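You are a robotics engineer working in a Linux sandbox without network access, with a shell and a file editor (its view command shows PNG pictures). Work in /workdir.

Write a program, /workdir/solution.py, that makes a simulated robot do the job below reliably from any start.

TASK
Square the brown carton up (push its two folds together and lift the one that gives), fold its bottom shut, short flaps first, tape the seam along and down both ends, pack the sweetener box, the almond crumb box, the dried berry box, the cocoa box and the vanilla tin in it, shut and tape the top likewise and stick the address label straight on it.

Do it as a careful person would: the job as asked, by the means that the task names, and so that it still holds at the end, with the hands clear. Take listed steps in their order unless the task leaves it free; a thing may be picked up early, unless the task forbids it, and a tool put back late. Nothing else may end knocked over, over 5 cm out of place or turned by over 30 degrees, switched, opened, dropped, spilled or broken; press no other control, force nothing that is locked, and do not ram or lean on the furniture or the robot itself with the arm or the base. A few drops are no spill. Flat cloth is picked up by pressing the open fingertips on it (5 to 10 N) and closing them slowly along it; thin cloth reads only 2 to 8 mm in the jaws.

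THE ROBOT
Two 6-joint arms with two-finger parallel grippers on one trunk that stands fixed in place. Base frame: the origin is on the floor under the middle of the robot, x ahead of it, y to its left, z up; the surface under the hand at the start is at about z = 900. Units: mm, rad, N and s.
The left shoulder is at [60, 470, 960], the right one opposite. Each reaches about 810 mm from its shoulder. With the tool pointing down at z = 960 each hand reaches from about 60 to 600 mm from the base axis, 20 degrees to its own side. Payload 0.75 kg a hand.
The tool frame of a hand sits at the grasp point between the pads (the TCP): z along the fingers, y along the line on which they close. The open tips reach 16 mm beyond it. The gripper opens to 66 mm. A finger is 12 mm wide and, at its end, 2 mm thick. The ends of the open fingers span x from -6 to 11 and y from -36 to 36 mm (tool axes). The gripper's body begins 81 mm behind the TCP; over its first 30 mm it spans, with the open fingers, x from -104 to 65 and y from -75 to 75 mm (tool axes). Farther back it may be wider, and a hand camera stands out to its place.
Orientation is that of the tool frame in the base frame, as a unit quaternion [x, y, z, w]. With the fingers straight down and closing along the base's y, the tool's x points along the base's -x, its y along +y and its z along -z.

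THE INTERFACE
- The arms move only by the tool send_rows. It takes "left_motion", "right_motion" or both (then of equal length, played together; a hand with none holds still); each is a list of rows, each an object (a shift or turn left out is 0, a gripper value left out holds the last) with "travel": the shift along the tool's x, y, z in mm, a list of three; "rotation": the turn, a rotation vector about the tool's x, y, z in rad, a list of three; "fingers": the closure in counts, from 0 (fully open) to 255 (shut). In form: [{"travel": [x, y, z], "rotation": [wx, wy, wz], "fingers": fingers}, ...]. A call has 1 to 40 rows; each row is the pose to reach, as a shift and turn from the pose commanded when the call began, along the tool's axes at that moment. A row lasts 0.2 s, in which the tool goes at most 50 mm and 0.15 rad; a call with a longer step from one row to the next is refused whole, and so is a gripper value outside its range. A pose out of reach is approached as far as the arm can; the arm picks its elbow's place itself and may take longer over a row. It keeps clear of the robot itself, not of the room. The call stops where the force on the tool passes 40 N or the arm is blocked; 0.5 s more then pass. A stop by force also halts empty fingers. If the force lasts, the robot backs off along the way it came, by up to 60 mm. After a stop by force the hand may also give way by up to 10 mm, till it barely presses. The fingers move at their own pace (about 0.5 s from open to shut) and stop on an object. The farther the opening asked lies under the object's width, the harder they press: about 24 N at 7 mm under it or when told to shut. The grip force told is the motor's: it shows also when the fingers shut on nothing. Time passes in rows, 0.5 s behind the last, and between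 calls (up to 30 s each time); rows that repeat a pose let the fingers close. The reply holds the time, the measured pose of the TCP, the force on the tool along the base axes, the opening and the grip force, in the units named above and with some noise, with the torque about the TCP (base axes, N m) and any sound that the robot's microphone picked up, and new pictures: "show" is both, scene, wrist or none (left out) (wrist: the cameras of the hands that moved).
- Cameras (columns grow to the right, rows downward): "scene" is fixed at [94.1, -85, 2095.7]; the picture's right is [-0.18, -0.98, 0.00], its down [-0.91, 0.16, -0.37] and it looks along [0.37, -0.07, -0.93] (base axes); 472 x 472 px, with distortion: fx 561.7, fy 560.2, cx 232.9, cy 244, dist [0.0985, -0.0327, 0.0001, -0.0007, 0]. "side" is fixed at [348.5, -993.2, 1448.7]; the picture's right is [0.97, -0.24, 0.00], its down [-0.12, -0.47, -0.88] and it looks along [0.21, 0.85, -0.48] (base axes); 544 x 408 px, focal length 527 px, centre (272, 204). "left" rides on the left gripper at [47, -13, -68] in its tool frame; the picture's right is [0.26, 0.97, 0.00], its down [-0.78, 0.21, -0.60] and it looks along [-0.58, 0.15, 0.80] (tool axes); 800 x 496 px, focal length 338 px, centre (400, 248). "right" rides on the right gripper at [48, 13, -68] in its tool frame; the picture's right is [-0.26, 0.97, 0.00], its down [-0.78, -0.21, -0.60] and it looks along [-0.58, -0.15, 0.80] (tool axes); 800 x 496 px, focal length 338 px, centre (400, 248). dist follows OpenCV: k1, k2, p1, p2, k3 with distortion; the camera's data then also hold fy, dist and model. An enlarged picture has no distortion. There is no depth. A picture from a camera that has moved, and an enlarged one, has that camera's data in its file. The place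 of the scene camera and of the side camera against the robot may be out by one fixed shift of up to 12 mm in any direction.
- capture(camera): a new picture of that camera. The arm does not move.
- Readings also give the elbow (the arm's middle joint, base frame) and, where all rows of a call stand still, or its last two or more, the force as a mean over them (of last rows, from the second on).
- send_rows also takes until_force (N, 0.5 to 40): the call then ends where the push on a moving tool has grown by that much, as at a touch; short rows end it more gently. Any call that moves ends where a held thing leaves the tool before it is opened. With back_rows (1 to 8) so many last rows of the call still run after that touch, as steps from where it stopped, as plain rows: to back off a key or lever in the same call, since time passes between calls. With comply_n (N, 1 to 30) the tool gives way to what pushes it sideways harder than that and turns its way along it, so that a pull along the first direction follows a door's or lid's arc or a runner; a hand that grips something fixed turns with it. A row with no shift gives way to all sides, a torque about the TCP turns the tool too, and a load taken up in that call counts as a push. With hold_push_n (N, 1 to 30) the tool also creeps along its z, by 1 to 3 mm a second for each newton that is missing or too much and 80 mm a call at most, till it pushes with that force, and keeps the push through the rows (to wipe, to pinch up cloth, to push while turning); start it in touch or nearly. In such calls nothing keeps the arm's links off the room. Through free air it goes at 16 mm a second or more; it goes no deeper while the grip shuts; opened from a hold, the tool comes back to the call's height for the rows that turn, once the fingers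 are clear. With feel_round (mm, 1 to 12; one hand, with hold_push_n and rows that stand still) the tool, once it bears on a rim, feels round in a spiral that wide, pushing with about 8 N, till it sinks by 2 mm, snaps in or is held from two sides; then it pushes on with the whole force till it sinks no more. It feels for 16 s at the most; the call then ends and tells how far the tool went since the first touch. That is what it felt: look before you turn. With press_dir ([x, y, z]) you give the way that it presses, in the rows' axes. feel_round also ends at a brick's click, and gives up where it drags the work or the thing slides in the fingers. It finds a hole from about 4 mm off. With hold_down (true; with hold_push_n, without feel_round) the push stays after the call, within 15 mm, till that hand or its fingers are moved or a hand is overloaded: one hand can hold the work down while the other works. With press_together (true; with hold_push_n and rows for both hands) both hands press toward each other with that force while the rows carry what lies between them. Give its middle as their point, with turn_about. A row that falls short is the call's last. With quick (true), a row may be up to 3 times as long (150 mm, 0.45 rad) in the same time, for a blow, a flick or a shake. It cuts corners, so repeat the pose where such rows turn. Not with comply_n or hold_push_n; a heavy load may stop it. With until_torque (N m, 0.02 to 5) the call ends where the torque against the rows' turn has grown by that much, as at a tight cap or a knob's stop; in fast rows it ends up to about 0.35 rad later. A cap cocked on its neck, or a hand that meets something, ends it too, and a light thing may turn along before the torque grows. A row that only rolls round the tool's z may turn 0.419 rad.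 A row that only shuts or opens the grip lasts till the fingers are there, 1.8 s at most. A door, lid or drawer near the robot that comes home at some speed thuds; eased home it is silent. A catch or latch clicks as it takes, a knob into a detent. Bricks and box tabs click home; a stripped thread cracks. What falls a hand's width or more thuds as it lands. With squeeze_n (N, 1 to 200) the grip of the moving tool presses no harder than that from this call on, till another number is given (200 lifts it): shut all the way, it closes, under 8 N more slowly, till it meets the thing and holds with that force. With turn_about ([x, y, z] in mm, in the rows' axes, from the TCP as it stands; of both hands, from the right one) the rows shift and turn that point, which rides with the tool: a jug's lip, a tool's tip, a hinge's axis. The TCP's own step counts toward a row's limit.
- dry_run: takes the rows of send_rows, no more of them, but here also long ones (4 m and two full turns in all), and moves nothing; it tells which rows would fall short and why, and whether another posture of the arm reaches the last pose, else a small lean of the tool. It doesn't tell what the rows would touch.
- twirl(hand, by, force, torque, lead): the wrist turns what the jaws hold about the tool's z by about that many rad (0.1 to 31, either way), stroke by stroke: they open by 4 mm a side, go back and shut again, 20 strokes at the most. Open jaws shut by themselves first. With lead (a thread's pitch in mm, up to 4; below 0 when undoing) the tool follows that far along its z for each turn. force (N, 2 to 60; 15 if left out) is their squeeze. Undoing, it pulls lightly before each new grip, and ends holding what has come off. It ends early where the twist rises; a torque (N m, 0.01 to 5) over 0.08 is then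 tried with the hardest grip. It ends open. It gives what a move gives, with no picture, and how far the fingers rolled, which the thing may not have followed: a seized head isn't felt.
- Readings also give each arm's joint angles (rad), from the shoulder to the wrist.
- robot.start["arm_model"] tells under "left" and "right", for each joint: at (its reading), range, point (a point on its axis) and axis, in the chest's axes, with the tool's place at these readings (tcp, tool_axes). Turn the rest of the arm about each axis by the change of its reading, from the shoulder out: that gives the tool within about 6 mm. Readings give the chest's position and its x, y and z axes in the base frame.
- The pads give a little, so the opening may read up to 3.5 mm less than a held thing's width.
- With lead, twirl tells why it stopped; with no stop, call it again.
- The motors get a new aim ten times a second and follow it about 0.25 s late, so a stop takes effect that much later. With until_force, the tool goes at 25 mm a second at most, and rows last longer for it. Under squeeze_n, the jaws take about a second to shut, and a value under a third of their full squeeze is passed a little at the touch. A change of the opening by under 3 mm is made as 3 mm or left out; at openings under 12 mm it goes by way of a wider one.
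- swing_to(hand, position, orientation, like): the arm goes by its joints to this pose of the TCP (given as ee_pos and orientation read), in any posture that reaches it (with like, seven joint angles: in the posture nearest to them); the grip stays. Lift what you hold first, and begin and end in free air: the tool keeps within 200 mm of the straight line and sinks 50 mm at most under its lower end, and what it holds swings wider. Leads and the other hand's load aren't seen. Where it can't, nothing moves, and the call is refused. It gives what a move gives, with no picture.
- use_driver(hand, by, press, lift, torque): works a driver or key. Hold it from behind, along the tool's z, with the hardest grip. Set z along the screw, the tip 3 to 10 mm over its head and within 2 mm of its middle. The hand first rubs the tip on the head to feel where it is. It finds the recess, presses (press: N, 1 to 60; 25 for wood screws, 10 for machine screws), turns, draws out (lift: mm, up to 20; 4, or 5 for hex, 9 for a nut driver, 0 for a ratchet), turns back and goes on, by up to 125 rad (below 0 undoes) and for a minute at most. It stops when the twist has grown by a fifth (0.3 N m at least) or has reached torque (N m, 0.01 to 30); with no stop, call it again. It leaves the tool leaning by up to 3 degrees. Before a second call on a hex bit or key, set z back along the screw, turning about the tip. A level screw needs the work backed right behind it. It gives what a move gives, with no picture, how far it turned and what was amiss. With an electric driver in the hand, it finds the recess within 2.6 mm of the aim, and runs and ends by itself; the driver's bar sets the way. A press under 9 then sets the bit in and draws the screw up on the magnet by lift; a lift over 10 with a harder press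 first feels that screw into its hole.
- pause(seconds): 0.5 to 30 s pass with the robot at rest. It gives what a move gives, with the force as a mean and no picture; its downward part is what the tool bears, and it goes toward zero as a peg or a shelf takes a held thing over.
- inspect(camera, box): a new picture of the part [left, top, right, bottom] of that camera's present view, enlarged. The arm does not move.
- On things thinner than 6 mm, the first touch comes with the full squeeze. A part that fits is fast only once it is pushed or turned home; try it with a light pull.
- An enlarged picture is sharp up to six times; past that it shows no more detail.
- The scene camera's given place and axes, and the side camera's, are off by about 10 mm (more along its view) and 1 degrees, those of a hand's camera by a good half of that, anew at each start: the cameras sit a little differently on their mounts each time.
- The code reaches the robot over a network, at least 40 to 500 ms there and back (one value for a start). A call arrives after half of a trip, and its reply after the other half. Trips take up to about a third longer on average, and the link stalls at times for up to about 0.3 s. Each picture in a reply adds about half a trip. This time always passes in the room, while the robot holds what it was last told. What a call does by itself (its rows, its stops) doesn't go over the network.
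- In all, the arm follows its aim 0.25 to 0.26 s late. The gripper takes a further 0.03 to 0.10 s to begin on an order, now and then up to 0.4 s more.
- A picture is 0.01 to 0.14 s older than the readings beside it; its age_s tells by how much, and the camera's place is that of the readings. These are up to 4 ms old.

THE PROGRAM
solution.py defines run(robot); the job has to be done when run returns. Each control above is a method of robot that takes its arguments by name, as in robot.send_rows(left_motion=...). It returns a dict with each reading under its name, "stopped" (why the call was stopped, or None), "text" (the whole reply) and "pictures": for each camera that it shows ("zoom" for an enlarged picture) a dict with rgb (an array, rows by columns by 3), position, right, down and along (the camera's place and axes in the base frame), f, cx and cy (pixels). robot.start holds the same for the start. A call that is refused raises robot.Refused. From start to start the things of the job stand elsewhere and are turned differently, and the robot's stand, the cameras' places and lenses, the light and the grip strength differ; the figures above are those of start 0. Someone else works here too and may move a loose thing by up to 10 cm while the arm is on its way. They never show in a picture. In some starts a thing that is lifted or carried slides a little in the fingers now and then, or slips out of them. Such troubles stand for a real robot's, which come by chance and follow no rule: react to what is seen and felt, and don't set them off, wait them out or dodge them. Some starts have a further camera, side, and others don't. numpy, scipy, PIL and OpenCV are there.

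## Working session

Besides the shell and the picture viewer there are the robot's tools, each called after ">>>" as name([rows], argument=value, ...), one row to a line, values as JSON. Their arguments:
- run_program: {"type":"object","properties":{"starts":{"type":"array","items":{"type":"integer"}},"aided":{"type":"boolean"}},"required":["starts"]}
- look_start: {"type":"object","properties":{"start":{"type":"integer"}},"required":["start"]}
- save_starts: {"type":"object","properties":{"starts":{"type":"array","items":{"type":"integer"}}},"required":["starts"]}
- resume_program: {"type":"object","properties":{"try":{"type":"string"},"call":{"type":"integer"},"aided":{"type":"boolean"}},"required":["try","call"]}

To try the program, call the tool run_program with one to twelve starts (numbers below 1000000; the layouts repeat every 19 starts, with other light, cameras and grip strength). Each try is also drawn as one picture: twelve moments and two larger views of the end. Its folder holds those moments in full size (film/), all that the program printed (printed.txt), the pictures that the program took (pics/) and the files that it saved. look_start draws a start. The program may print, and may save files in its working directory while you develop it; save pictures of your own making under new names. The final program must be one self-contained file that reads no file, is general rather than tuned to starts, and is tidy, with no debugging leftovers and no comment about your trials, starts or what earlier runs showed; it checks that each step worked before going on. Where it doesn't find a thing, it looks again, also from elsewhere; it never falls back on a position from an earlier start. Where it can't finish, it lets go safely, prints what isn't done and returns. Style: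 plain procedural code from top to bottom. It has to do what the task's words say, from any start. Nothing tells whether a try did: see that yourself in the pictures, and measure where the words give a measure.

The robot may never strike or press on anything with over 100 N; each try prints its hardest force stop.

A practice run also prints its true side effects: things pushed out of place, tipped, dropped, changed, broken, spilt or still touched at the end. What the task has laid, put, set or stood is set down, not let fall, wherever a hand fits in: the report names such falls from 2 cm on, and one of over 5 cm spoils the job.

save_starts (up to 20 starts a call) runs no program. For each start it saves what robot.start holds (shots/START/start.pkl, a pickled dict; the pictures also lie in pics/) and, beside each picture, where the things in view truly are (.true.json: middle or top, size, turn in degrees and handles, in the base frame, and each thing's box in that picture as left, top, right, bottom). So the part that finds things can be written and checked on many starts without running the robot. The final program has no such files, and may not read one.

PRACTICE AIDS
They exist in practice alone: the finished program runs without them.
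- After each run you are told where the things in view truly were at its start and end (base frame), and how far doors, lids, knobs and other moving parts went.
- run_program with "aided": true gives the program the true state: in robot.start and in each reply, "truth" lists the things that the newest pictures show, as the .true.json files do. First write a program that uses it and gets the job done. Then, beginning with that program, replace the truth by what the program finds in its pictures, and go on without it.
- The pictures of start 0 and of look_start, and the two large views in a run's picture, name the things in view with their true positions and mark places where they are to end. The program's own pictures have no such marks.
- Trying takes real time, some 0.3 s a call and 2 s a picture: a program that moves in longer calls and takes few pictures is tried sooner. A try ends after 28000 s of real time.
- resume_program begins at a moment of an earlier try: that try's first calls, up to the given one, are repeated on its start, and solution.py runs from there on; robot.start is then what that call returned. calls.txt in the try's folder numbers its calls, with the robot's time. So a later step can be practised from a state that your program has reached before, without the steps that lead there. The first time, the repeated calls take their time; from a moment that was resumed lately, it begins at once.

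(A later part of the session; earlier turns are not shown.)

```bash
cd /workdir; cat src/e_tape.py src/f_pack.py
```

```text
# ---------------------------------------------------------------- taping

GRIP = aim(0, 46, 180)                             # the right hand's axes in the gun's frame
UPRIGHT = vec([0, 0, -1], [0, -1, 0], [-1, 0, 0])  # the upright gun's axes in the carton's frame
HOLDING_FORCE = 21.0
ROLLER_OUT = HALF_LENGTH + CARD / 2 + ROLLER_RADIUS  # from the carton's middle to the roller on an end wall
END_LEAN = {1: -84, -1: 44}   # how the gun leans on the carton's left and right end


def at_handle(gun, rise=0):
    return at(gun, *HANDLE) + rise * UP, gun[1] @ GRIP


def graspable(gun):
    """The gun's frame, turned about the handle as far as the wrist's range demands."""
    for turn in (0, -4, 4, -8, 8, -12, 12):
        turned = at(gun, *HANDLE) - gun[1] @ rz(turn) @ HANDLE, gun[1] @ rz(turn)
        if all(reachable('right', *at_handle(turned, rise)) for rise in (0, 150)):
            return turned
    raise Failed('the tape gun is out of reach')


def take_gun():
    for _ in range(3):
        S['gun'] = gun = graspable(see_gun())
        swing(right=(*at_handle(gun, 150), OPEN))
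        move(right=at_handle(gun, 55))
        settle('right')
        dev_wrist('right', 'gun')  #D
        move(speed=12, right=at_handle(gun))
        settle('right')
        jaws('right', 0)
        rep('right', 'gun'); tell('gun')  #D
        if holds('right', 22.5):
            S['right'].update(lever=GRIP.T @ (ROLLER - HANDLE), centre=GRIP.T @ (ROLL / 2 - HANDLE), weight=GUN_WEIGHT)
            move(speed=20, right=at_handle(gun, 150))
            rep('right', 'lifted'); tell('gun')  #D
            if holds('right', 22.5):
                return
        S['right'].update(EMPTY)
        move(right=[(*goal('right')[:2], OPEN), at_handle(gun, 150)])
        park('right')
    raise Failed('the tape gun could not be taken')


def put_gun_back():
    swing(speed=35, right=at_handle(S['gun'], 210))
    move(right=at_handle(S['gun'], 40))
    move(speed=8, right=at_handle(S['gun'], 6))
    S['right'].update(EMPTY)
    move(speed=4, right=at_handle(S['gun'], 2))
    rep('right', 'gun down'); tell('gun')  #D
    jaws('right', OPEN)
    move(speed=20, right=at_handle(S['gun'], 150))
    tell('gun', 'left')  #D
    park('right')


def roller_at(along, height, lean, press=(0, 0), across=0, turn=0):
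    """The right hand with the gun's roller at a place in the carton's frame, pressing along and up.

    The gun gives in the fingers under that force, so the hand turns on by as much.
    """
    force, axes = vec(0, *press), S['carton'][1] @ rz(turn)
    held = between(*S['held'], np.clip(lean / END_LEAN[-1], 0, 1))
    moment = np.cross(rx(lean) @ UPRIGHT @ (ROLLER - HANDLE), force)[0]
    p = at(S['carton'], across, along, height) - axes @ rx(lean) @ UPRIGHT @ held[1].T @ at(held, *ROLLER)
    return p, axes @ rx(lean + moment * GUN_GIVE) @ UPRIGHT @ held[1].T, 0, axes @ force


def find_roller(end):
    """Holds the gun as for the lid and as for the right end, and looks how it sits in the hand each time."""
    lid = LID[end]
    S['held'] = [(-GRIP.T @ HANDLE, GRIP.T)] * 2
    swing(speed=35, right=roller_at(-220, lid + 70, 10))
    for k, place in enumerate(((-165, lid + 30, 0), (-160, lid - 20, END_LEAN[-1]))):
        move(right=roller_at(*place))
        (tips, R), (origin, axes) = where('right'), S['held'][k]
        origin, axes = see_held_gun((tips + R @ origin, R @ axes))
        S['held'][k:] = [((origin - tips) @ R, R.T @ axes)] * (2 - k)
        print('   held', GRIP @ at(S['held'][k], *ROLLER) + HANDLE - ROLLER, np.degrees(rotvec(GRIP @ S['held'][k][1])))  #D


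def roll(along, height, lean, press=(0, 0), follow=0.0, across=0, turn=0, speed=7):
    """Takes the roller to a place and gives how much farther it gets, along and up, than in free air.

    By the share to follow, the later places shift to where the pressed surface is felt to be.
    """
    S['roller'] = along, height, lean
    across, along, height = S['felt'] - S['free'] + (across + norm(press) * 0.7, along, height)
    move(speed=speed, spin=5, keep_trim=True, right=roller_at(along, height, lean, press, across, turn))
    ahead = lag('right') @ S['carton'][1] - S['free']
    dev_roller((*S['roller'], press, turn, S['felt'], S['free']))  #D
    require(holds('right', 25), 'the tape gun slipped')
    require(norm(ahead) < 30, 'the tape gun is caught')
    if not any(press):
        S['free'] = S['free'] + np.clip(ahead, -6, 6)
    elif follow:
        direction = unit(vec(0, *press))
        S['felt'] = S['felt'] + follow * direction * np.clip(ahead @ direction, -9, 9)
    return ahead[1:]


def rips():
    """How many lengths of tape were heard to come off the roll."""
    return S['heard'].count('rip')


def roll_on_wall(side, height, newtons, follow=0.0, across=0, turn=0):
    """Rolls to a height on the left (1) or right (-1) end wall, and counts the tape that is heard to stick."""
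    before = rips()
    ahead = roll(side * ROLLER_OUT, height, END_LEAN[side], (-side * newtons, 0), follow, across, turn + 1 + side)
    S['on ends'][side] += rips() - before
    return ahead


def roll_over_end(side, heights, lengths):
    """Rolls over an end wall, and to and fro with the gun turned a little till enough tape is heard to stick."""
    for way, newtons, across, turn in ((1, 4.7, 0, 0), (-1, 5.4, 5, 4 * side), (1, 5.4, -5, -4 * side),
                                       (-1, 6, 9, 0), (1, 6, 0, 8 * side)):
        for height in heights[::way]:
            if way > 0 or S['on ends'][side] < lengths:
                roll_on_wall(side, height, newtons, 0.8, across, turn)
        if S['on ends'][side] >= lengths:
            return


def roll_up_to_edge(side, lid, heights, lengths=9):
    """Rolls on up an end wall until enough tape sticks or the roller runs over the edge, and tells if it did."""
    for height in heights:
        if S['on ends'][side] >= lengths:
            break
        ahead = roll_on_wall(side, lid + height, 4.5)
        if -side * ahead[0] > 9:
            S['felt'][2] += np.clip(height + ahead[1] - ROLLER_RADIUS - 4, -20, 25)
            return True
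    return False


def roll_up_right_end(lid):
    roll(-ROLLER_OUT - 14, lid - 44, END_LEAN[-1])
    roll_over_end(-1, lid - vec(44, 40, 27, 17), 2)
    require(roll_up_to_edge(-1, lid, range(-8, 46, 7)), 'the tape gun missed the edge of the lid')


def roll_on_lid(lid, along, lean, follow=1.0, across=0, harder=0):
    return roll(along, lid + ROLLER_RADIUS, lean, (0, -np.interp(lean, (10, 30), (6, 4.5)) - harder), follow, across)


def roll_along_lid(lid, bare, *places):
    """Rolls from the first place through the others, and goes back where a bare part isn't heard to take tape."""
    across = harder = 0
    for last, place in zip(places, places[1:]):
        before = rips()
        roll_on_lid(lid, *place, 1, across, harder)
        for retry in ((across, 1.3), (8, 1.3), (-8, 1.3)):
            if rips() == before and any(last[0] - 10 < along < place[0] for along in bare):
                for way_point in (last, place):
                    roll_on_lid(lid, *way_point, 0.5, *retry)
                if rips() > before:
                    across, harder = retry


def roll_down_left_end(lid):
    """Rolls off the lid's edge and down the end wall, and tips the blade onto the tape."""
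    level = roll_on_lid(lid, 90, -14, 0)
    for along in range(99, 160, 9):
        ahead = roll_on_lid(lid, along, -14, 0)
        if (ahead - level) @ (1, -1) > 8:
            break
    S['felt'][1] += np.clip(along + ahead[0] - ROLLER_OUT, -22, 28)
    ckpt('edge')  #D
    roll(ROLLER_OUT + 12, lid + 4, -35, speed=10)
    roll(ROLLER_OUT + 18, lid - 16, END_LEAN[1], speed=10)
    roll(ROLLER_OUT + 16, lid - 42, END_LEAN[1], turn=2)
    for height in lid - vec(42, 40, 30):
        roll_on_wall(1, height, 4.5, 0.8)
    felt = S['felt'][2]
    if roll_up_to_edge(1, lid, range(-21, 22, 7), 3):
        roll(ROLLER_OUT + 16, S['roller'][1] + felt - S['felt'][2], END_LEAN[1], turn=2, speed=10)
        roll(ROLLER_OUT + 16, lid - 26, END_LEAN[1], turn=2, speed=10)
    roll_over_end(1, lid - vec(26, 41, 56), 3)
    ckpt('cut')  #D
    for lean in (-60, -42, -36, -30, -24, -18):
        roll(ROLLER_OUT, lid - 54, lean, (-3, 0), speed=12)
        if 'snap' in S['heard']:
            break


def withdraw_gun(lid):
    """Takes the gun off the carton and away to the right, and then the left hand."""
    along, height, lean = S['roller']
    if abs(along) >= ROLLER_OUT:
        along = np.sign(along) * (ROLLER_OUT + 25) + S['felt'][1]
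        move(speed=8, keep_trim=True, right=roller_at(along, height + S['felt'][2], lean))
    move(speed=20, right=[roller_at(along, lid + 45, -48 if along > 90 else lean, across=-25 * (along > 0)),
                          roller_at(min(along, -60), lid + 70, 0), roller_at(-220, lid + 70, 10)])
    move(speed=12, left=[(where('left')[0], *goal('left')[1:3]), back_off('left', 30, 12), back_off('left', 45, 50)])
    cart('taped')  #D
    park('left')


def hold_seam(end):
    """Presses both long flaps shut near the left end, with a finger of the left hand on each."""
    point, R = at(S['carton'], 0, 72, LID[end]), S['carton'][1] @ aim(-90, 33)
    swing(left=above('left', (point, R, 56), 100))
    move(speed=15, left=(point + 58 * UP, R))
    settle('left', within=3)
    move(speed=7, left=[(point + 36 * UP, R), (point + 5 * UP, R, 56, -9 * UP), (point + 8 * UP, R, 36, -12 * UP)])
    press_down('left', HOLDING_FORCE)
    rel('left', 'seam'); cart()  #D


def hold_far_flap(end):
    """Moves the left hand out of the gun's way, to press on the far flap."""
    point, R = at(S['carton'], 58, 60, LID[end] + 3), S['carton'][1] @ aim(-134, 31)
    move(speed=12, left=[(where('left')[0], *goal('left')[1:3]), (where('left')[0] + 25 * UP, goal('left')[1], 24)])
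    cart('let go')  #D
    move(speed=20, spin=8, left=[(at(S['carton'], 30, 95, LID[end] + 35), S['carton'][1] @ aim(-105, 35)),
                                 (point + 20 * UP, R)])
    settle('left', within=3)
    move(speed=7, left=[(point + 4 * UP, R), (point + 4 * UP, R, 24, -8 * UP)])
    press_down('left', HOLDING_FORCE - 4)
    rel('left', 'far flap'); cart()  #D


def lay_tape(end, bare):
    """Rolls the tape up the right end, along the seam and down the left end, and cuts it there."""
    lid = LID[end]
    S.update(felt=np.zeros(3), free=np.zeros(3), roller=(-ROLLER_OUT - 18, lid - 42, END_LEAN[-1]))
    move(speed=15, right=roller_at(*S['roller']))
    settle('right', within=3)
    hold_seam(end)
    ckpt('hover' + end)  #D
    S['heard'].clear()
    try:
        roll_up_right_end(lid)
        roll(-78, lid + ROLLER_RADIUS + 14, 32)
        roll_on_lid(lid, -76, 30)
        roll_along_lid(lid, bare, (-76, 30), (-50, 18), (-22, 6), (6, 0))
        hold_far_flap(end)
        roll_along_lid(lid, bare, (6, 0), (34, -6), (62, -10), (88, -14))
        roll_down_left_end(lid)
    except Failed as trouble:
        print('Taping was broken off:', trouble)
    print('   heard', rips(), S['on ends'], 'snap' in S['heard'])  #D
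    withdraw_gun(lid)


def tape(end):
    """Tapes the seam, and goes over it again where the tape is seen or heard to be missing."""
    bare, long = np.arange(-95, 100, 10), 53
    S['on ends'] = {-1: 0, 1: 0}
    for _ in range(3):
        bring_to(S['bench'], end, 90, long)
        take_gun()
        try:
            find_roller(end)
            ckpt('gun' + end)  #D
            lay_tape(end, bare)
        finally:
            put_gun_back()
        dev_show(end, 'taped')  #D
        bare, long = see_bare_seam(end)
        if not len(bare) and min(S['on ends'].values()) >= 2:
            return
    raise Failed(f'the {end} could not be taped all along')
# ---------------------------------------------------------------- turning the carton over

def turn_over():
    """Clamps the carton by its ends, just under its centre of gravity, and rolls it over in the air.

    The right fingertips grip the card, as they stand square on it; the left ones only back it.
    """
    S['carton'] = see_carton('bottom', 90, 90)
    slide_to(S['turning'], 'bottom', by_end_walls)
    S['carton'] = carton = see_carton('bottom', 90, 90)
    pivot = 92

    def clamp(height, dip, roll, gap=0, force=0):
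        hands = by_end_walls(carton, height, gap, force)
        return {'left': by_end_walls(carton, height + 6, gap, force)['left'],
                'right': (hands['right'][0], carton[1] @ aim(90, dip, roll), *hands['right'][2:])}

    landing = LID['bottom'] - pivot
    swing(**clamp(210, 8, 270, 45))
    move(speed=20, **clamp(pivot, 8, 270, 18))
    settle('left', 'right')
    move(speed=5, keep_trim=True, **together([clamp(pivot, 8, 270), clamp(pivot, 8, 270, 0, 12)]))
    rel('left', 'clamp'); rel('right'); cart()  #D
    move(speed=10, keep_trim=True, **clamp(180, 0, 270, 0, 12))
    rel('left', 'lifted'); rel('right'); cart()  #D
    move(spin=6, keep_trim=True, **together(clamp(180, 0, roll, 0, 12) for roll in (225, 180, 135, 90)))
    cart('rolled')  #D
    move(speed=8, keep_trim=True, **together([clamp(115, 8, 90, 0, 12), clamp(landing - 5, 8, 90, 0, 12)]))
    rep('left', 'down'); rep('right'); cart()  #D
    move(speed=6, keep_trim=True, **together([clamp(landing, 8, 90), clamp(landing + 5, 8, 90, 22)]))
    cart('free')  #D
    move(**clamp(210, 8, 90, 45))
    park('left', 'right')
    require(S.get('dry') or T('brown carton')['centre'][2] < 965, 'not turned')  #D


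def splay_long_flaps():
    """Bends the top's long flaps outward to make room: the right hand pinches one, the left hooks the other."""
    S['carton'] = carton = see_carton('top', 0, 0)

    def bending(angle, gap, rise=0, newtons=0):
        far, near = (on_flap(HALF_WIDTH, LID['top'] + LONG_HINGE, -angle, *a) for a in ((56, -gap), (52 + rise,)))
        return {'left': (at(carton, far[0], 42, far[1] + rise), carton[1] @ aim(-100, 44), 0,
                         newtons * carton[1] @ vec(cos(angle), 0, -sin(angle))),
                'right': (at(carton, -near[0], 38, near[1]), carton[1] @ ry(-angle) @ aim(-90, 85))}

    swing(left=bending(0, 24, 70)['left'], right=(*bending(0, 24, 70)['right'], 44))
    move(speed=15, **bending(0, 24, 35))
    settle('left', 'right')
    move(speed=12, **bending(0, 24))
    jaws('right', 0)
    require(holds('right', CARD), 'a long flap could not be pinched')
    move(speed=6, spin=4, **together(bending(angle, 7, 0, min(6, angle / 3)) for angle in np.linspace(0, SPLAY / 0.58, 7)))
    wait(6)
    rep('left', 'splay'); rep('right'); cart()  #D
    move(speed=10, spin=5, **bending(SPLAY, 14))
    jaws('right', 26)
    move(speed=15, left=bending(SPLAY - 10, 24, 70)['left'], right=back_off('right', 70))
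    cart('splayed')  #D
    park('left', 'right')


# ---------------------------------------------------------------- packing

BITE, LEAN = 13, 13   # how far the fingertips reach under an item's top, and its lean as it goes in


def packing_grip(name):
    """A grip is the hand's turn against the item, its dip, its offset along the item and its lean sideways."""
    return 0, 76 if name.endswith('tin') else 63, 0, 0


def at_item(name, frame, grip, rise=0):
    turn, dip, offset, lean = grip
    return at(frame, offset, 0, ITEMS[name][0][2] - BITE) + rise * UP, frame[1] @ rx(lean) @ aim(turn, dip)


def ways_round(name, frame):
    """The frames in which an item looks the same."""
    turns = range(-60, 121, 15) if name.endswith('tin') else (0, 180)
    return [(frame[0], frame[1] @ rz(turn)) for turn in turns]


def room_for(hand, name, frame, grip, things):
    """The hand's clearance on its way down to an item; negative where it doesn't reach."""
    if not all(reachable(hand, *at_item(name, frame, grip, rise)) for rise in (0, 45)):
        return -99
    return min(clearance(hand, *at_item(name, frame, grip, rise), OPEN, things) for rise in (0, 30))


def direct_way(name, frame, things):
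    """The item's frame in which the right hand can take it for packing, if there is one."""
    rooms = [(room_for('right', name, way, packing_grip(name), things), way) for way in ways_round(name, frame)]
    room, way = max(rooms, key=lambda r: min(r[0], 12) - abs(wrap(heading(r[1][1][:, 0]) - 45)) / 100)
    return way if room > 5 else None


def free_spots(name, things):
    """Places where an item can stand, wholly on the board or wholly off it."""
    for x, y, turn in itertools.product(np.arange(S['edge'] + 60, 600, 20), range(-460, 260, 20), range(-60, 91, 15)):
        inside = BOARD[:2] / 2 - np.abs(local(S['board'], vec(x, y, 0))[:2])
        extent = np.abs(S['board'][1].T @ rz(turn))[:2, :2] @ ITEMS[name][0][:2] / 2
        if (inside > extent).all() or (inside < -extent - 15).any():
            yield flat_frame(x, y, turn, TABLE + BOARD[2] * (inside > 0).all())


def plan_relay(name, frame, things):
    """A hand, its grip and a spot, to bring an item to where the right hand can take it for packing."""
    size, picks = ITEMS[name][0], []
    later = [(turn, *packing_grip(name)[1:]) for turn in (-12, 12)]
    grips = itertools.product((0, 8, -8, 16, -16), (63, 55, 48, 42), (0, -size[0] / 4), (0, 9, -9))
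    for grip, hand, way in itertools.product(grips, SHOULDER, ways_round(name, frame)[::3 if size[0] == size[1] else 1]):
        room = room_for(hand, name, way, grip, things)
        if room > 3:
            picks.append((abs(grip[0]) / 2 - grip[1] / 6 - grip[2] / 7 + abs(grip[3]) / 3 - min(room, 14), hand, way, grip))
    spots = [spot for spot in sorted(free_spots(name, things), key=lambda spot: norm(spot[0] - frame[0]))
             if all(stretch('right', *at_item(name, spot, grip, 45)) < REACH - 8 for grip in later)]
    picks.sort(key=lambda pick: pick[0])
    for _, hand, way, grip in picks[:3] + picks[3::8]:
        for spot in spots:
            corners = vec([(*at(spot, x * size[0] / 2, y * size[1] / 2, 28), 0) for x in (-1, 0, 1) for y in (-1, 1)])
            if (room_for(hand, name, spot, grip, things[1:]) > 12 and min(distance(corners, t) for t in things) > 13
                    and all(room_for('right', name, spot, other, things[1:]) > 12 for other in later)):
                return hand, way, grip, spot
    raise Failed(f'the {name} is out of reach')


def pick(hand, name, frame, grip):
    """Takes an item and lifts it; tells whether the hand holds it."""
    size = ITEMS[name][0]
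    swing(**{hand: (*at_item(name, frame, grip, 150), OPEN)})
    move(**{hand: at_item(name, frame, grip, 40)})
    settle(hand)
    dev_wrist(hand, name)  #D
    move(speed=10, **{hand: at_item(name, frame, grip)})
    settle(hand)
    jaws(hand, 0)
    rep(hand, 'pick ' + name); tell(name)  #D
    if holds(hand, size[1]):
        S[hand]['weight'] = size.prod() / 150000
        move(speed=18, **{hand: at_item(name, frame, grip, 150)})
        tell(name, 'lifted')  #D
        if holds(hand, size[1]):
            return True
    S[hand].update(EMPTY)
    jaws(hand, OPEN)
    move(**{hand: at_item(name, frame, grip, 150)})
    park(hand)
    return False


def relay(name, things):
    hand, way, grip, spot = plan_relay(name, S[name], things)
    print('   relay', name, hand, grip, spot[0], round(heading(spot[1][:, 0])))  #D
    if not pick(hand, name, way, grip):
        return
    swing(speed=35, **{hand: at_item(name, spot, grip, 150)})
    move(**{hand: at_item(name, spot, grip, 14)})
    settle(hand)
    lower_until_stopped(hand, 35)
    S[hand].update(EMPTY)
    move(speed=5, **{hand: (where(hand)[0], goal(hand)[1])})
    jaws(hand, OPEN)
    S[name] = spot
    move(**{hand: at_item(name, spot, grip, 150)})
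    tell(name, 'relayed')  #D
    park(hand)


def put_in(name):
    """Lowers the item in the right hand to its place in the carton, leaning so that the fingers clear the wall."""
    size, (across, along) = ITEMS[name]

    def pose(share, rise):
        axes = S['carton'][1] @ ry(-np.sign(across) * LEAN * share) @ rz(-90 if along < 0 else 90)
        foot = at(S['carton'], across * share, along * (1 + share) / 2, FLOOR + size[1] / 2 * sin(LEAN))
        return at_item(name, (foot, axes), packing_grip(name), rise)

    move(right=above('right', goal('right'), 55))
    swing(speed=35, right=pose(0, 205))
    move(speed=18, right=[pose(0.2, 110), pose(0.7, 62), pose(1, 46)])
    settle('right')
    rep('right', 'over'); tell(name); cart(); snap('side', at(S['carton'], 0, 0, 130), 170, 'over_' + name[:5])  #D
    require(lag('right')[2] < 5, 'blocked')  #D
    move(speed=8, keep_trim=True, right=pose(1, 6))
    height = lower_until_stopped('right', 30, 4) - pose(1, 0)[0][2]
    rep('right', 'in %.1f' % height); tell(name); cart()  #D
    held = holds('right', size[1])
    S['right'].update(EMPTY)
    move(speed=5, right=(where('right')[0] + UP, goal('right')[1]))
    jaws('right', size[1] + 8)
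    move(speed=10, right=[pose(1, 25), pose(0.7, 62)])
    move(right=pose(0, 190))
    tell(name, 'packed'); cart()  #D
    park('right')
    return held


def pack(name):
    for _ in range(5):
        S['carton'] = see_carton('top', 0, -SPLAY)
        S[name] = see_item(name)
        things = surroundings(name) + carton_blocks(S['carton'], 'top', (-SPLAY, 0) * 2)
        way = direct_way(name, S[name], things)
        if way is None:
            relay(name, things)
        elif pick('right', name, way, packing_grip(name)) and put_in(name):
            del S[name]
            return
    raise Failed(f'the {name} could not be packed')
```

```bash
cd /workdir; cat src/g_label.py dev/devlib.py dev/c9.py dev/k2.py dev/dry.py dev/lg.sh; ls dev
```

```text
# ---------------------------------------------------------------- the label

def peel_label():
    """Pinches the label's free end with the left hand and draws it off its feeder."""
    for _ in range(3):
        S['label'] = label = see_label()
        point, R = at(label, 15 - LABEL[0] / 2, 0, 0), label[1] @ aim(0, 25, 90)
        back = -label[1][:, 0]
        swing(left=(point + 60 * back + 110 * UP, R, 30))
        move(speed=20, left=(point + 32 * back + 14 * UP, R))
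        settle('left')
        move(speed=6, left=(point, R))
        settle('left')
        jaws('left', 0)
        move(speed=7, left=(point + 50 * back + 5 * UP, R))
        move(speed=12, left=(point + 100 * back + 65 * UP, R))
        rep('left', 'peeled'); tell('address'); dev_keep('peeled', label[0], 190); dev_wrist('left', 'peeled')  #D
        if label_is_off():
            return
        jaws('left', 30)
        park('left')
    raise Failed('the label could not be peeled off')


def stick_label():
    """Lays the label along the lid, pins it with the right hand while the left lets go, and smooths it."""
    S['carton'] = carton = see_carton('top', 90, 90)
    peel_label()
    lid, held = LID['top'], 52

    def laying(along, height, dip, opening=0):
        return at(carton, 0, along, lid + height), carton[1] @ aim(-90, dip, 90), opening

    def on_label(across, along, height, force=0):
        return at(carton, across, along, lid + height), carton[1] @ aim(40, 62), 0, -force * UP

    move(left=shifted('left', 60 * UP))
    swing(speed=30, left=laying(held + 20, 130, 15))
    move(speed=15, left=laying(held, 85, 15))
    settle('left')
    tell('address', 'over'); ckpt('label'); dev_keep('labelover', at(carton, 0, 0, 130), 150); dev_wrist('left', 'label')  #D
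    move(speed=7, left=[laying(held - 13, 50, 15), laying(held - 5, 25, 22), laying(held, 4, 24)])
    rep('left', 'laid'); tell('address'); snap('side', at(carton, 0, 0, 110), 150, 'laid')  #D
    swing(right=on_label(0, 0, 90))
    move(speed=15, right=on_label(0, 0, 14))
    move(speed=6, right=[on_label(0, 0, 2), on_label(0, 0, 2, 7)])
    move(left=laying(held, 9, 24, 11))
    move(speed=4, left=laying(held + 35, 9, 24, 11))
    tell('address', 'out')  #D
    move(speed=15, left=laying(held + 80, 70, 24, 11))
    park('left')
    for across, along in ((0, 52), (24, 52), (24, -36), (-24, -36), (-24, 52)):
        move(speed=14, right=[(where('right')[0] + 8 * UP, goal('right')[1]), on_label(across, along, 10)])
        move(speed=6, right=[on_label(across, along, 2), on_label(across, along, 2, 6)])
    move(speed=15, right=[(where('right')[0] + up * UP, goal('right')[1]) for up in (0, 90)])
    tell('address', 'stuck'); cart()  #D
    park('right')

# ---- development aids
import pickle
from PIL import Image
np.set_printoptions(precision=1, suppress=True, linewidth=200)
def dev_note(r):
    S['now']={t['name']:t for t in r.get('truth',[])} if 'truth' in r else S.get('now',{})
    S.setdefault('truth',{}).update(S['now'])
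    if r.get('stopped'): print('  STOP',S['calls'],r['stopped'])
    if r.get('heard'): print('  HEARD',S['calls'],r['heard'])
    if 'short' in r.get('text','').split('truth')[0]: print('  SHORT',S['calls'],[l for l in r['text'].split('\n') if 'short' in l][:2])
def dev_reach(h,p,R,q,q0):
    global Q_LOW,Q_HIGH
    a,b=Q_LOW,Q_HIGH; Q_LOW,Q_HIGH=a-9,b+9; print('  REACH',h,p,R[:,2]*100,round(stretch(h,p,R)),'from',q0,'to',inverse(h,p,within_reach(h,p,R))); Q_LOW,Q_HIGH=a,b
def dev_path(paths): pass
def ckpt(name):
    st={k:v for k,v in S.items() if k not in('robot','read')}
    pickle.dump(st,open(f'ck_{name}.pkl','wb')); print('CKPT',name,S['calls'],'t',S['read'].get('t'))
def rep(h,tag=''):
    e=np.degrees(rotvec(where(h)[1]@goal(h)[1].T))
    print(S['calls'],tag,h[0],where(h)[0].round(),'lag',lag(h),'rot %.1f'%norm(e),'F',vec(S['read'][h+'_wrist_force']).astype(int),'w',width(h))
def cart(tag=''):
    o=['']
    for n,t in S.get('now',{}).items():
        if n=='brown carton': o[0]=f"C{vec(t['centre']).astype(int)} y{t['yaw']:.0f} t{t['tilt']}"
        elif n.startswith('brown carton') and 'now' in t and abs(t['now'])>=1.5:
            w=n.split(); o.append(w[2][0].upper()+w[3][0]+f"={t['now']:.0f}")
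    print('   ',S['calls'],tag,' '.join(o[:1]+sorted(o[1:])))
def tell(word,tag=''):
    for n,t in S.get('now',{}).items():
        if word in n: print('   ',tag,n,t['centre'],t.get('yaw'),t.get('tilt'),t.get('handles',''))
def snap(cam,P=None,rad=200,name='s'):
    if S.get('dry') or cam not in S['dcams'] and P is not None: return
    if P is None: p=note(S['robot'].capture(camera=cam))['pictures'][cam]
    else:
        c=S['dcams'][cam]; d=P-vec(c['position']); z=d@vec(c['along']); h,w=c['shape']
        u=vec(c['cx']+c['f']*(d@vec(c['right']))/z,c['cy']+c['f']*(d@vec(c['down']))/z); s=min(h/2,rad*c['f']/z); sx=s*w/h
        u=np.clip(u,[sx,s],[w-sx,h-s])
        p=note(S['robot'].inspect(camera=cam,box=[int(max(0,u[0]-sx)),int(max(0,u[1]-s)),int(min(w,u[0]+sx)),int(min(h,u[1]+s))]))['pictures']['zoom']
    Image.fromarray(p['rgb']).save(name+'.png')
def dev_begin(robot):
    S.update(robot=robot,read=dict(robot.start),heard=[],calls=0)
    if STATES: S.update(min(STATES,key=lambda st: norm(forward('right',st['right']['q'])[0]-where('right')[0])+norm(forward('left',st['left']['q'])[0]-where('left')[0])+sum(norm(vec(t['centre'])-vec(st['truth'][t['name']]['centre'])) for t in robot.start.get('truth',[]) if t['name'] in st['truth'] and 'centre' in t)))
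    else:
        S['dcams']={k:{**{a:b for a,b in c.items() if a!='rgb'},'shape':c['rgb'].shape[:2]} for k,c in robot.start['pictures'].items() if k in('scene','side')}
        for h in SHOULDER: restart_arm(h)
    for h in SHOULDER: S[h]={**EMPTY,**S[h]}; S[h]['goal']=in_full(S[h]['goal'],S[h]['goal'])
    dev_note(robot.start)
import builtins
def dev_quiet():
    "prints go to log.txt; only CKPT/FAILED/STOP lines to stdout"
    if S.get('dry'): return
    f=open('log.txt','w')
    def p(*a,**k):
        builtins.print(*a,file=f,flush=True)
        if str(a[0]).strip().startswith(('FAILED','STOP','!')): builtins.print(*a)
    globals()['print']=p
def true_frame():
    t=T('brown carton'); f=vec(t['centre'])*[1,1,0]; a=wrap(t['yaw']+90,180)
    ref=vec(S['now']['brown carton inside top']['centre']) if 'brown carton inside top' in S['now'] else S['carton'][0]
    o=min((f+s*73.5*rz(a)[:,0] for s in(1,-1)),key=lambda o:norm((o-ref)[:2])); return flat_frame(*o[:2],a)
def rel(h,tag=''):
    if not S.get('dry'): print('   ',tag,h[0],'in carton',local(true_frame(),where(h)[0]),'lag',lag(h)@S['carton'][1],'F',(vec(S['read'][h+'_wrist_force'])@S['carton'][1]).astype(int))
def moved():
    if not S.get('dry'): f=true_frame(); print('       carton moved',local(S['carton'],f[0])[:2],'turn %.1f'%wrap(heading(f[1][:,0])-heading(S['carton'][1][:,0])))
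src=open('/workdir/dev/c4.py').read(); exec(src[:src.index('for run in RUNS')].replace("S['edge']=280","S['edge']=260"))
DOWN={h:[inverse(h,SHOULDER[h]+rz(MIRROR[h]*a)@vec(r,0,0),aim(0,90)) for a,r in((0,300),(50,300),(0,520),(50,520))] for h in SHOULDER}
def tp(h,q,e): 
    p0,R0=forward(h,q)[:2]; p1,R1=forward(h,q+np.radians(np.append(e[:5],0)))[:2]; return p1-p0+e[5:8],R1@R0.T
def parts(x,tips,tch):
    par={'left':x[6:14],'right':x[14:]}; a=[];c=[]
    for t in tips:
        v=corrected(t['view'],x[:6]); d,M=tp(t['h'],t['q'],par[t['h']]); p=t['p']+d+M@t['R']@TOOL
        a.append((pixels(v,p)-t['uv'])*norm(p-v['eye'])/v['f'])
    for t in tch:
        d,M=tp(t['h'],t['q'],par[t['h']]); R=M@t['R']; p=t['p']+d+R@vec(2.5,0,0); c.append(p[2]-6*abs(R[2,0])-2*abs(R[2,1])-t['P'][2])
    return vec(a),vec(c),vec([tp(h,q,par[h])[0] for h in SHOULDER for q in DOWN[h]])
def fit(tips,tch,base,down):
    def res(x):
        a,c,d=parts(x,tips,tch); return np.concatenate([a.ravel()/1.2,c/1.2,d.ravel()/down,x[:6]/(8,8,13,.8,.8,.6),x[6:]/np.tile(np.append(SIG,[base]*3),2)])
    r=least_squares(res,np.zeros(22),loss='soft_l1',f_scale=2); return r.x,r.cost
for run in RUNS:
    tips=[t for t in pickle.load(open(run+'/tips.pkl','rb')) if t['score']>.84]
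    tch=[dict(h=h,q=np.delete(vec(q),2),p=w[0],R=w[1],P=P) for h in SHOULDER for q,w,P in pickle.load(open(run+f'/touch_{h}.pkl','rb'))]
    O=objs(run); print(run)
    for n,m,base,down in((14,9,.01,99),(14,9,5,99),(14,9,5,8),(8,1,.01,99),(8,1,5,99),(8,1,5,8),(8,1,.01,8),(8,0,5,8)):
        use=sum((spread([t for t in tips if t['h']==h],n) for h in SHOULDER),[]); ut=sum(([t for t in tch if t['h']==h][:m] for h in SHOULDER),[])
        x,_=fit(use,ut,base,down); a,c,d=parts(x,tips,tch)
        print(' %2d %d %.0f %2d'%(n,m,base,down),'rms %.1f max %.1f'%(np.sqrt((a**2).sum(1).mean()),norm(a,axis=1).max()),'touch',c.round().astype(int),'camz %.0f'%x[2],'down %.1f'%np.sqrt((d**2).mean()),' '.join('%s%s'%(k[:3],(on_plane(corrected(v,x[:6]),pixels(v,p),p[2])-t)[:2].round().astype(int)) for k,v,p,t in O[1:]),x[11:14] if n>9 else '',x[19:] if n>9 else '')
def run(robot):
    dev_begin(robot); dev_quiet(); park('left','right')
    if not T('red tape gun') and not S.get('dry'): S['truth']['red tape gun']={'centre':[T('sweetener box')['centre'][0]-92,T('sweetener box')['centre'][1]-646,929],'yaw':0}
    for n in ITEMS: S[n]=dev_item(n)
    s=S['sweetener box']; S['board']=(at(s,-90,45,-14),s[1]); S['edge']=330 if s[0][0]>590 else 280; S['label']=see_label(0); S['gun']=see_gun(0)
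    t=T('brown carton'); f=flat_frame(*t['centre'][:2],t['yaw']+90); cam=vec(S['dcams']['scene']['position'])
    dev_keep('all'); dev_keep('board',at(S['board'],0,0,40),230); dev_keep('gun',S['gun'][0],200); dev_keep('flat',at(f,0,-72,0),270)
    spots=[at(f,-40,30,8),at(f,50,0,8),at(f,-30,-170,8),at(S['board'],0,-45,14),at(S['board'],-10,-110,14)]; g=np.random.default_rng(1)
    for h in('right','left'):
        c=[]
        for _ in range(4000):
            k=g.integers(5); p=spots[k]+(cam-spots[k])*g.uniform(130,330)/(cam-spots[k])[2]
            R=aim(heading(p-SHOULDER[h])+g.uniform(-75,75),g.uniform(5,55),g.choice([-90,90,-90,90,0,-45,45])); q=inverse(h,p,R)
            if q is None or stretch(h,p,R)>REACH-15 or stretch(h,p,R)<230 or q[4]<.3 or abs(q[3])>2.2 or abs(q[5])>2.7 or abs(R[:,2]@unit(cam-p))>.66: continue
            if clearance(h,p,R,0,surroundings())>50: c.append((q,p,R,k))
        ch=[c[0]]
        while len(ch)<14: ch.append(max(c,key=lambda a:min(norm((a[0]-b[0])*(2.5,2,2,1,1.3,.3)) for b in ch)))
        while ch:
            a=min(ch,key=lambda a:np.abs(a[0]-S[h]['q']).max()); ch=[b for b in ch if b is not a]
            swing(**{h:(a[1],a[2],0)}); dev_keep('tip',spots[a[3]],120,hand=h,q=S['read'][h+'_joint angles'])
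        park(h); out=[]
        for P in ([at(S['board'],-5,-55,14),at(f,0,0,7),at(f,-30,-170,7)] if h=='right' else [at(S['board'],-5,-55,14),at(f,-30,60,7)]):
            for dip,az in((80,0),(45,-30),(45,30)):
                R=aim(heading(P-SHOULDER[h])+az,dip)
                if not(reachable(h,P,R) and reachable(h,P+60*UP,R)) or clearance(h,P+22*UP,R,0,surroundings()[3:])<18: continue
                swing(**{h:above(h,(P,R,0),150)}); move(**{h:(P+16*UP,R)}); lower_until_stopped(h,45,5)
                out.append((S['read'].get(h+'_joint angles'),where(h),P)); print(h,P,dip,az,'%.1f'%(where(h)[0][2]-P[2])); lift_off(h,150,30)
        park(h); pickle.dump(out,open(f'touch_{h}.pkl','wb'))
"dry.py [starts]: runs ../solution.py against a kinematic stand-in; reports reach and clearance"
import sys,os,io,json,glob,pickle,contextlib,traceback,numpy as np
from scipy.spatial.transform import Rotation as Rot
src=open('/workdir/solution.py').read(); code=compile(src,'solution.py','exec'); L=src.split('\n')
os.makedirs('/tmp/dry',exist_ok=True); os.chdir('/tmp/dry')
ALL=os.environ.get('ALL'); OLD=('pinch_upper_layer','push_folds_together','touch_down')
V='-v' in sys.argv; starts=[int(a) for a in sys.argv[1:] if a!='-v'] or [0,1,2,3,4,5,6,7,8,9,10,11,12,14,15]
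def segd(a,b,c,d):
    P=a+(b-a)*np.linspace(0,1,12)[:,None]; Q=c+(d-c)*np.linspace(0,1,12)[:,None]
    return np.linalg.norm(P[:,None]-Q[None],axis=2).min()
for s in starts:
    G={}; exec(code,G); S=G['S']
    st=pickle.load(open(f'/workdir/shots/{s}/start.pkl','rb')); tr={}
    for f in glob.glob(f'/workdir/shots/{s}/pics/*.true.json'):
        t=json.load(open(f))
        for x in (t if isinstance(t,list) else t['things']): tr[x['name']]=x
    c=tr['sweetener box']['centre']
    tr.setdefault('red tape gun',{'name':'red tape gun','centre':[c[0]-92,c[1]-646,929],'yaw':0})
    st['truth']=list(tr.values()); clock=[0]
    class R:
        start=st
        class Refused(Exception): pass
        def rd(s):
            r={'text':'','stopped':None,'truth':[],'t':clock[0]}
            for h in('left','right'):
                p,Rm,w=S[h]['goal'][:3]; r[h+'_ee_pos']=p-Rm[:,2]*16; r[h+'_orientation']=Rot.from_matrix(Rm).as_quat(); r[h+'_joint angles']=np.insert(S[h]['q'],2,0); r[h+'_grip_width']=w
            return r
        def send_rows(s,**k): clock[0]+=.9+.2*len(next(iter(k.values()))); return s.rd()
        def pause(s,seconds): clock[0]+=seconds; return s.rd()
    worst={}
    def stepname():
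        names=[f.name for f in traceback.extract_stack() if f.filename=='solution.py' and f.name not in('play','move','swing','jaws','settle','park','run','<lambda>','dry_roll')]
        return names[-1] if names else 'run'
    def pts(h,p,Rm,w):
        P=G['hand_points'](h,w); P[:,:3]=p+P[:,:3]@Rm.T; q=G['inverse'](h,p,Rm)
        if q is not None:
            _,_,e,wr=G['forward'](h,q); P=np.vstack([P,[[*(wr+(e-wr)*t),38] for t in np.linspace(.1,1,8)]])
        return P
    def dev_path(paths):
        if 'gun' not in S: return
        nm=stepname(); n=len(next(iter(paths.values())))
        def put(k,d):
            if d<worst.get((nm,k),999): worst[nm,k]=d
        for i in sorted({*range(0,n,2),n-1}):
            P={}
            for h in('left','right'):
                p,Rm,w=G['in_full'](paths[h][i],S[h]['goal'])[:3] if h in paths else S[h]['goal'][:3]; R2=G['within_reach'](h,p,Rm); P[h]=pts(h,p,R2,w)
                if h in paths: put(h[0]+'lean',-np.degrees(np.linalg.norm(G['rotvec'](Rm.T@R2)))*10+30)
            put('arms',(np.linalg.norm(P['left'][:,None,:3]-P['right'][None,:,:3],axis=2)-P['left'][:,None,3]-P['right'][None,:,3]).min())
            fr=[f for f,_ in traceback.walk_stack(None) if f.f_code.co_name in('pick','relay','put_in')]; but=fr[0].f_locals['name'] if fr else None
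            obs=dict(zip(['table','back','board','feeder','label','gun']+[n[:5] for n in G['ITEMS'] if n in S and n!=but],G['surroundings'](but)))
            if nm in('take_gun','put_gun_back','lay_tape','roll','withdraw_gun','find_roller'): del obs['gun']
            if nm in('lay_tape','roll','withdraw_gun','find_roller') and 'right' in paths:
                p,Rm=paths['right'][i][:2]; Gm=Rm@G['GRIP'].T; o=p-Gm@G['HANDLE']
                gp=np.array([[*(o+Gm@G['vec'](37+54*np.cos(a),9+54*np.sin(a),z)),0] for a in np.arange(0,6.3,.4) for z in(-29,29)]+[[*(o+Gm@G['vec'](x,-18.6,0)),18] for x in(-140,-100,-60)]+[[*(o+Gm@G['vec'](141.5,-50.4,z)),12] for z in(-20,20)])
                for k,ob in obs.items(): put('G'+k,G['distance'](gp,ob))
                if nm=='find_roller': put('Gcarton',min(G['distance'](gp,b) for b in G['carton_blocks'](S['carton'],'bottom' if S.get('step',0)<8 else 'top',(52,90)*2)))
                put('Gleft%d'%(round(G['local'](S['carton'],o+Gm@G['ROLLER'])[1]/20)*20),(np.linalg.norm(P['left'][:,None,:3]-gp[None,:,:3],axis=2)-P['left'][:,None,3]-gp[None,:,3]).min())
            if 'label' in nm: del obs['label']
            for h in paths:
                for k,o in obs.items(): put(h[0]+k,G['distance'](P[h][np.r_[12:72,84:len(P[h])]],o))
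    G['dev_path']=dev_path
    G['holds']=lambda *a: True
    for f in('rep','cart','tell','snap','ckpt'): G[f]=lambda *a,**k: None
    G['require']=lambda *a: None
    def low(hand,most,step=7):
        G['move'](**{hand:G['shifted'](hand,-G['UP']*most*.4)}); return G['goal'](hand)[0][2]
    G['lower_until_stopped']=low; roll0=G['roll']
    def dry_roll(a,h,l,*r,**k):
        roll0(a,h,l,*r,**k); S['heard']+=['rip']+['snap']*(l==-30); lid=171 if S.get('step',0)<8 else 101
        return np.array([10.,0]) if (l==44 and h>lid+9) or (l==-14 and a>108) else np.zeros(2)
    G['roll']=dry_roll
    see0=G['see_bare_seam']
    G['see_bare_seam']=lambda e:(S.update({'on ends':{1:3,-1:3}}),see0(e))[1]
    if 'dry_patch' in G: G['dry_patch'](G)
    S['dry']=True; out=io.StringIO(); msg='ok'
    try:
        with contextlib.redirect_stdout(out): G['run'](R())
    except Exception as e:
        tb=[f for f in traceback.extract_tb(e.__traceback__) if f.filename=='solution.py' and f.name not in('play','move','commands','<dictcomp>','run')]
        msg='FAIL '+repr(e)[:150]+''.join('\n     '+f.name+': '+L[f.lineno-1].strip()[:110] for f in tb[-2:])+''.join('\n   '+l for l in out.getvalue().split('\n') if 'REACH' in l)
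    if V: print(out.getvalue())
    print(s,f"{S['calls']} calls {clock[0]:.0f}s",msg,' '.join(f'{a[:14]}/{b}={d:.0f}' if 'lean' not in b else f'{a[:14]}/{b}={(30-d)/10:.0f}' for (a,b),d in worst.items() if (ALL or a not in OLD) and d<(4 if 'table' in b else 22 if 'Gleft' in b else 10) and 'lean' not in b or (ALL or a not in OLD) and 'lean' in b and d<-40))
#!/bin/bash
# lg.sh run [from-pattern [to-pattern]]
f=$(ls -d /workdir/runs/$1*/log.txt | head -1)
sed -n "/${2:-.}/,/${3:-NOSUCH}/p" $f | sed -E "s/ (${X:-Lb|Rb|Lw|Rw|Bt|Ft|Lt|Rt})=[-0-9]+//g; s/np.float64//g; s/  +/ /g; s/\[ /[/g; s/\. / /g; s/\.\]/]/g" | cut -c1-170
arm_cal.pkl
c1.py
c10.py
c11.py
c16.py
c2.py
c3.py
c4.py
c5.py
c6.py
c7.py
c8.py
c9.py
cam_cal.pkl
cam_true.pkl
cams.py
cstat.py
devlib.py
dry.py
e1.py
e10.py
e11.py
e12.py
e13.py
e14.py
e15.py
e16.py
e17.py
e18.py
e19.py
e2.py
e20.py
e21.py
e22.py
e23.py
e3.py
e4.py
e5.py
e6.py
e7.py
e8.py
e9.py
f1.py
f2.py
fit_k.py
fit_sag.py
g0.py
g1.py
gunerr.py
h1.py
h2.py
h3.py
hm.py
k1.py
k2.py
l1.py
lg.sh
lib.py
lib0.py
mk.py
mk.sh
opt_pack.py
opt_tape.py
orth2.py
ortho.py
r1.py
sim.py
tp.py
tp2.py
tp3.py
tp4.py
tp5.py
truth.py
u.py
vshow.py
vt.py
vt1.py
vt2.py
vt3.py
vt4.py
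x1.py
```

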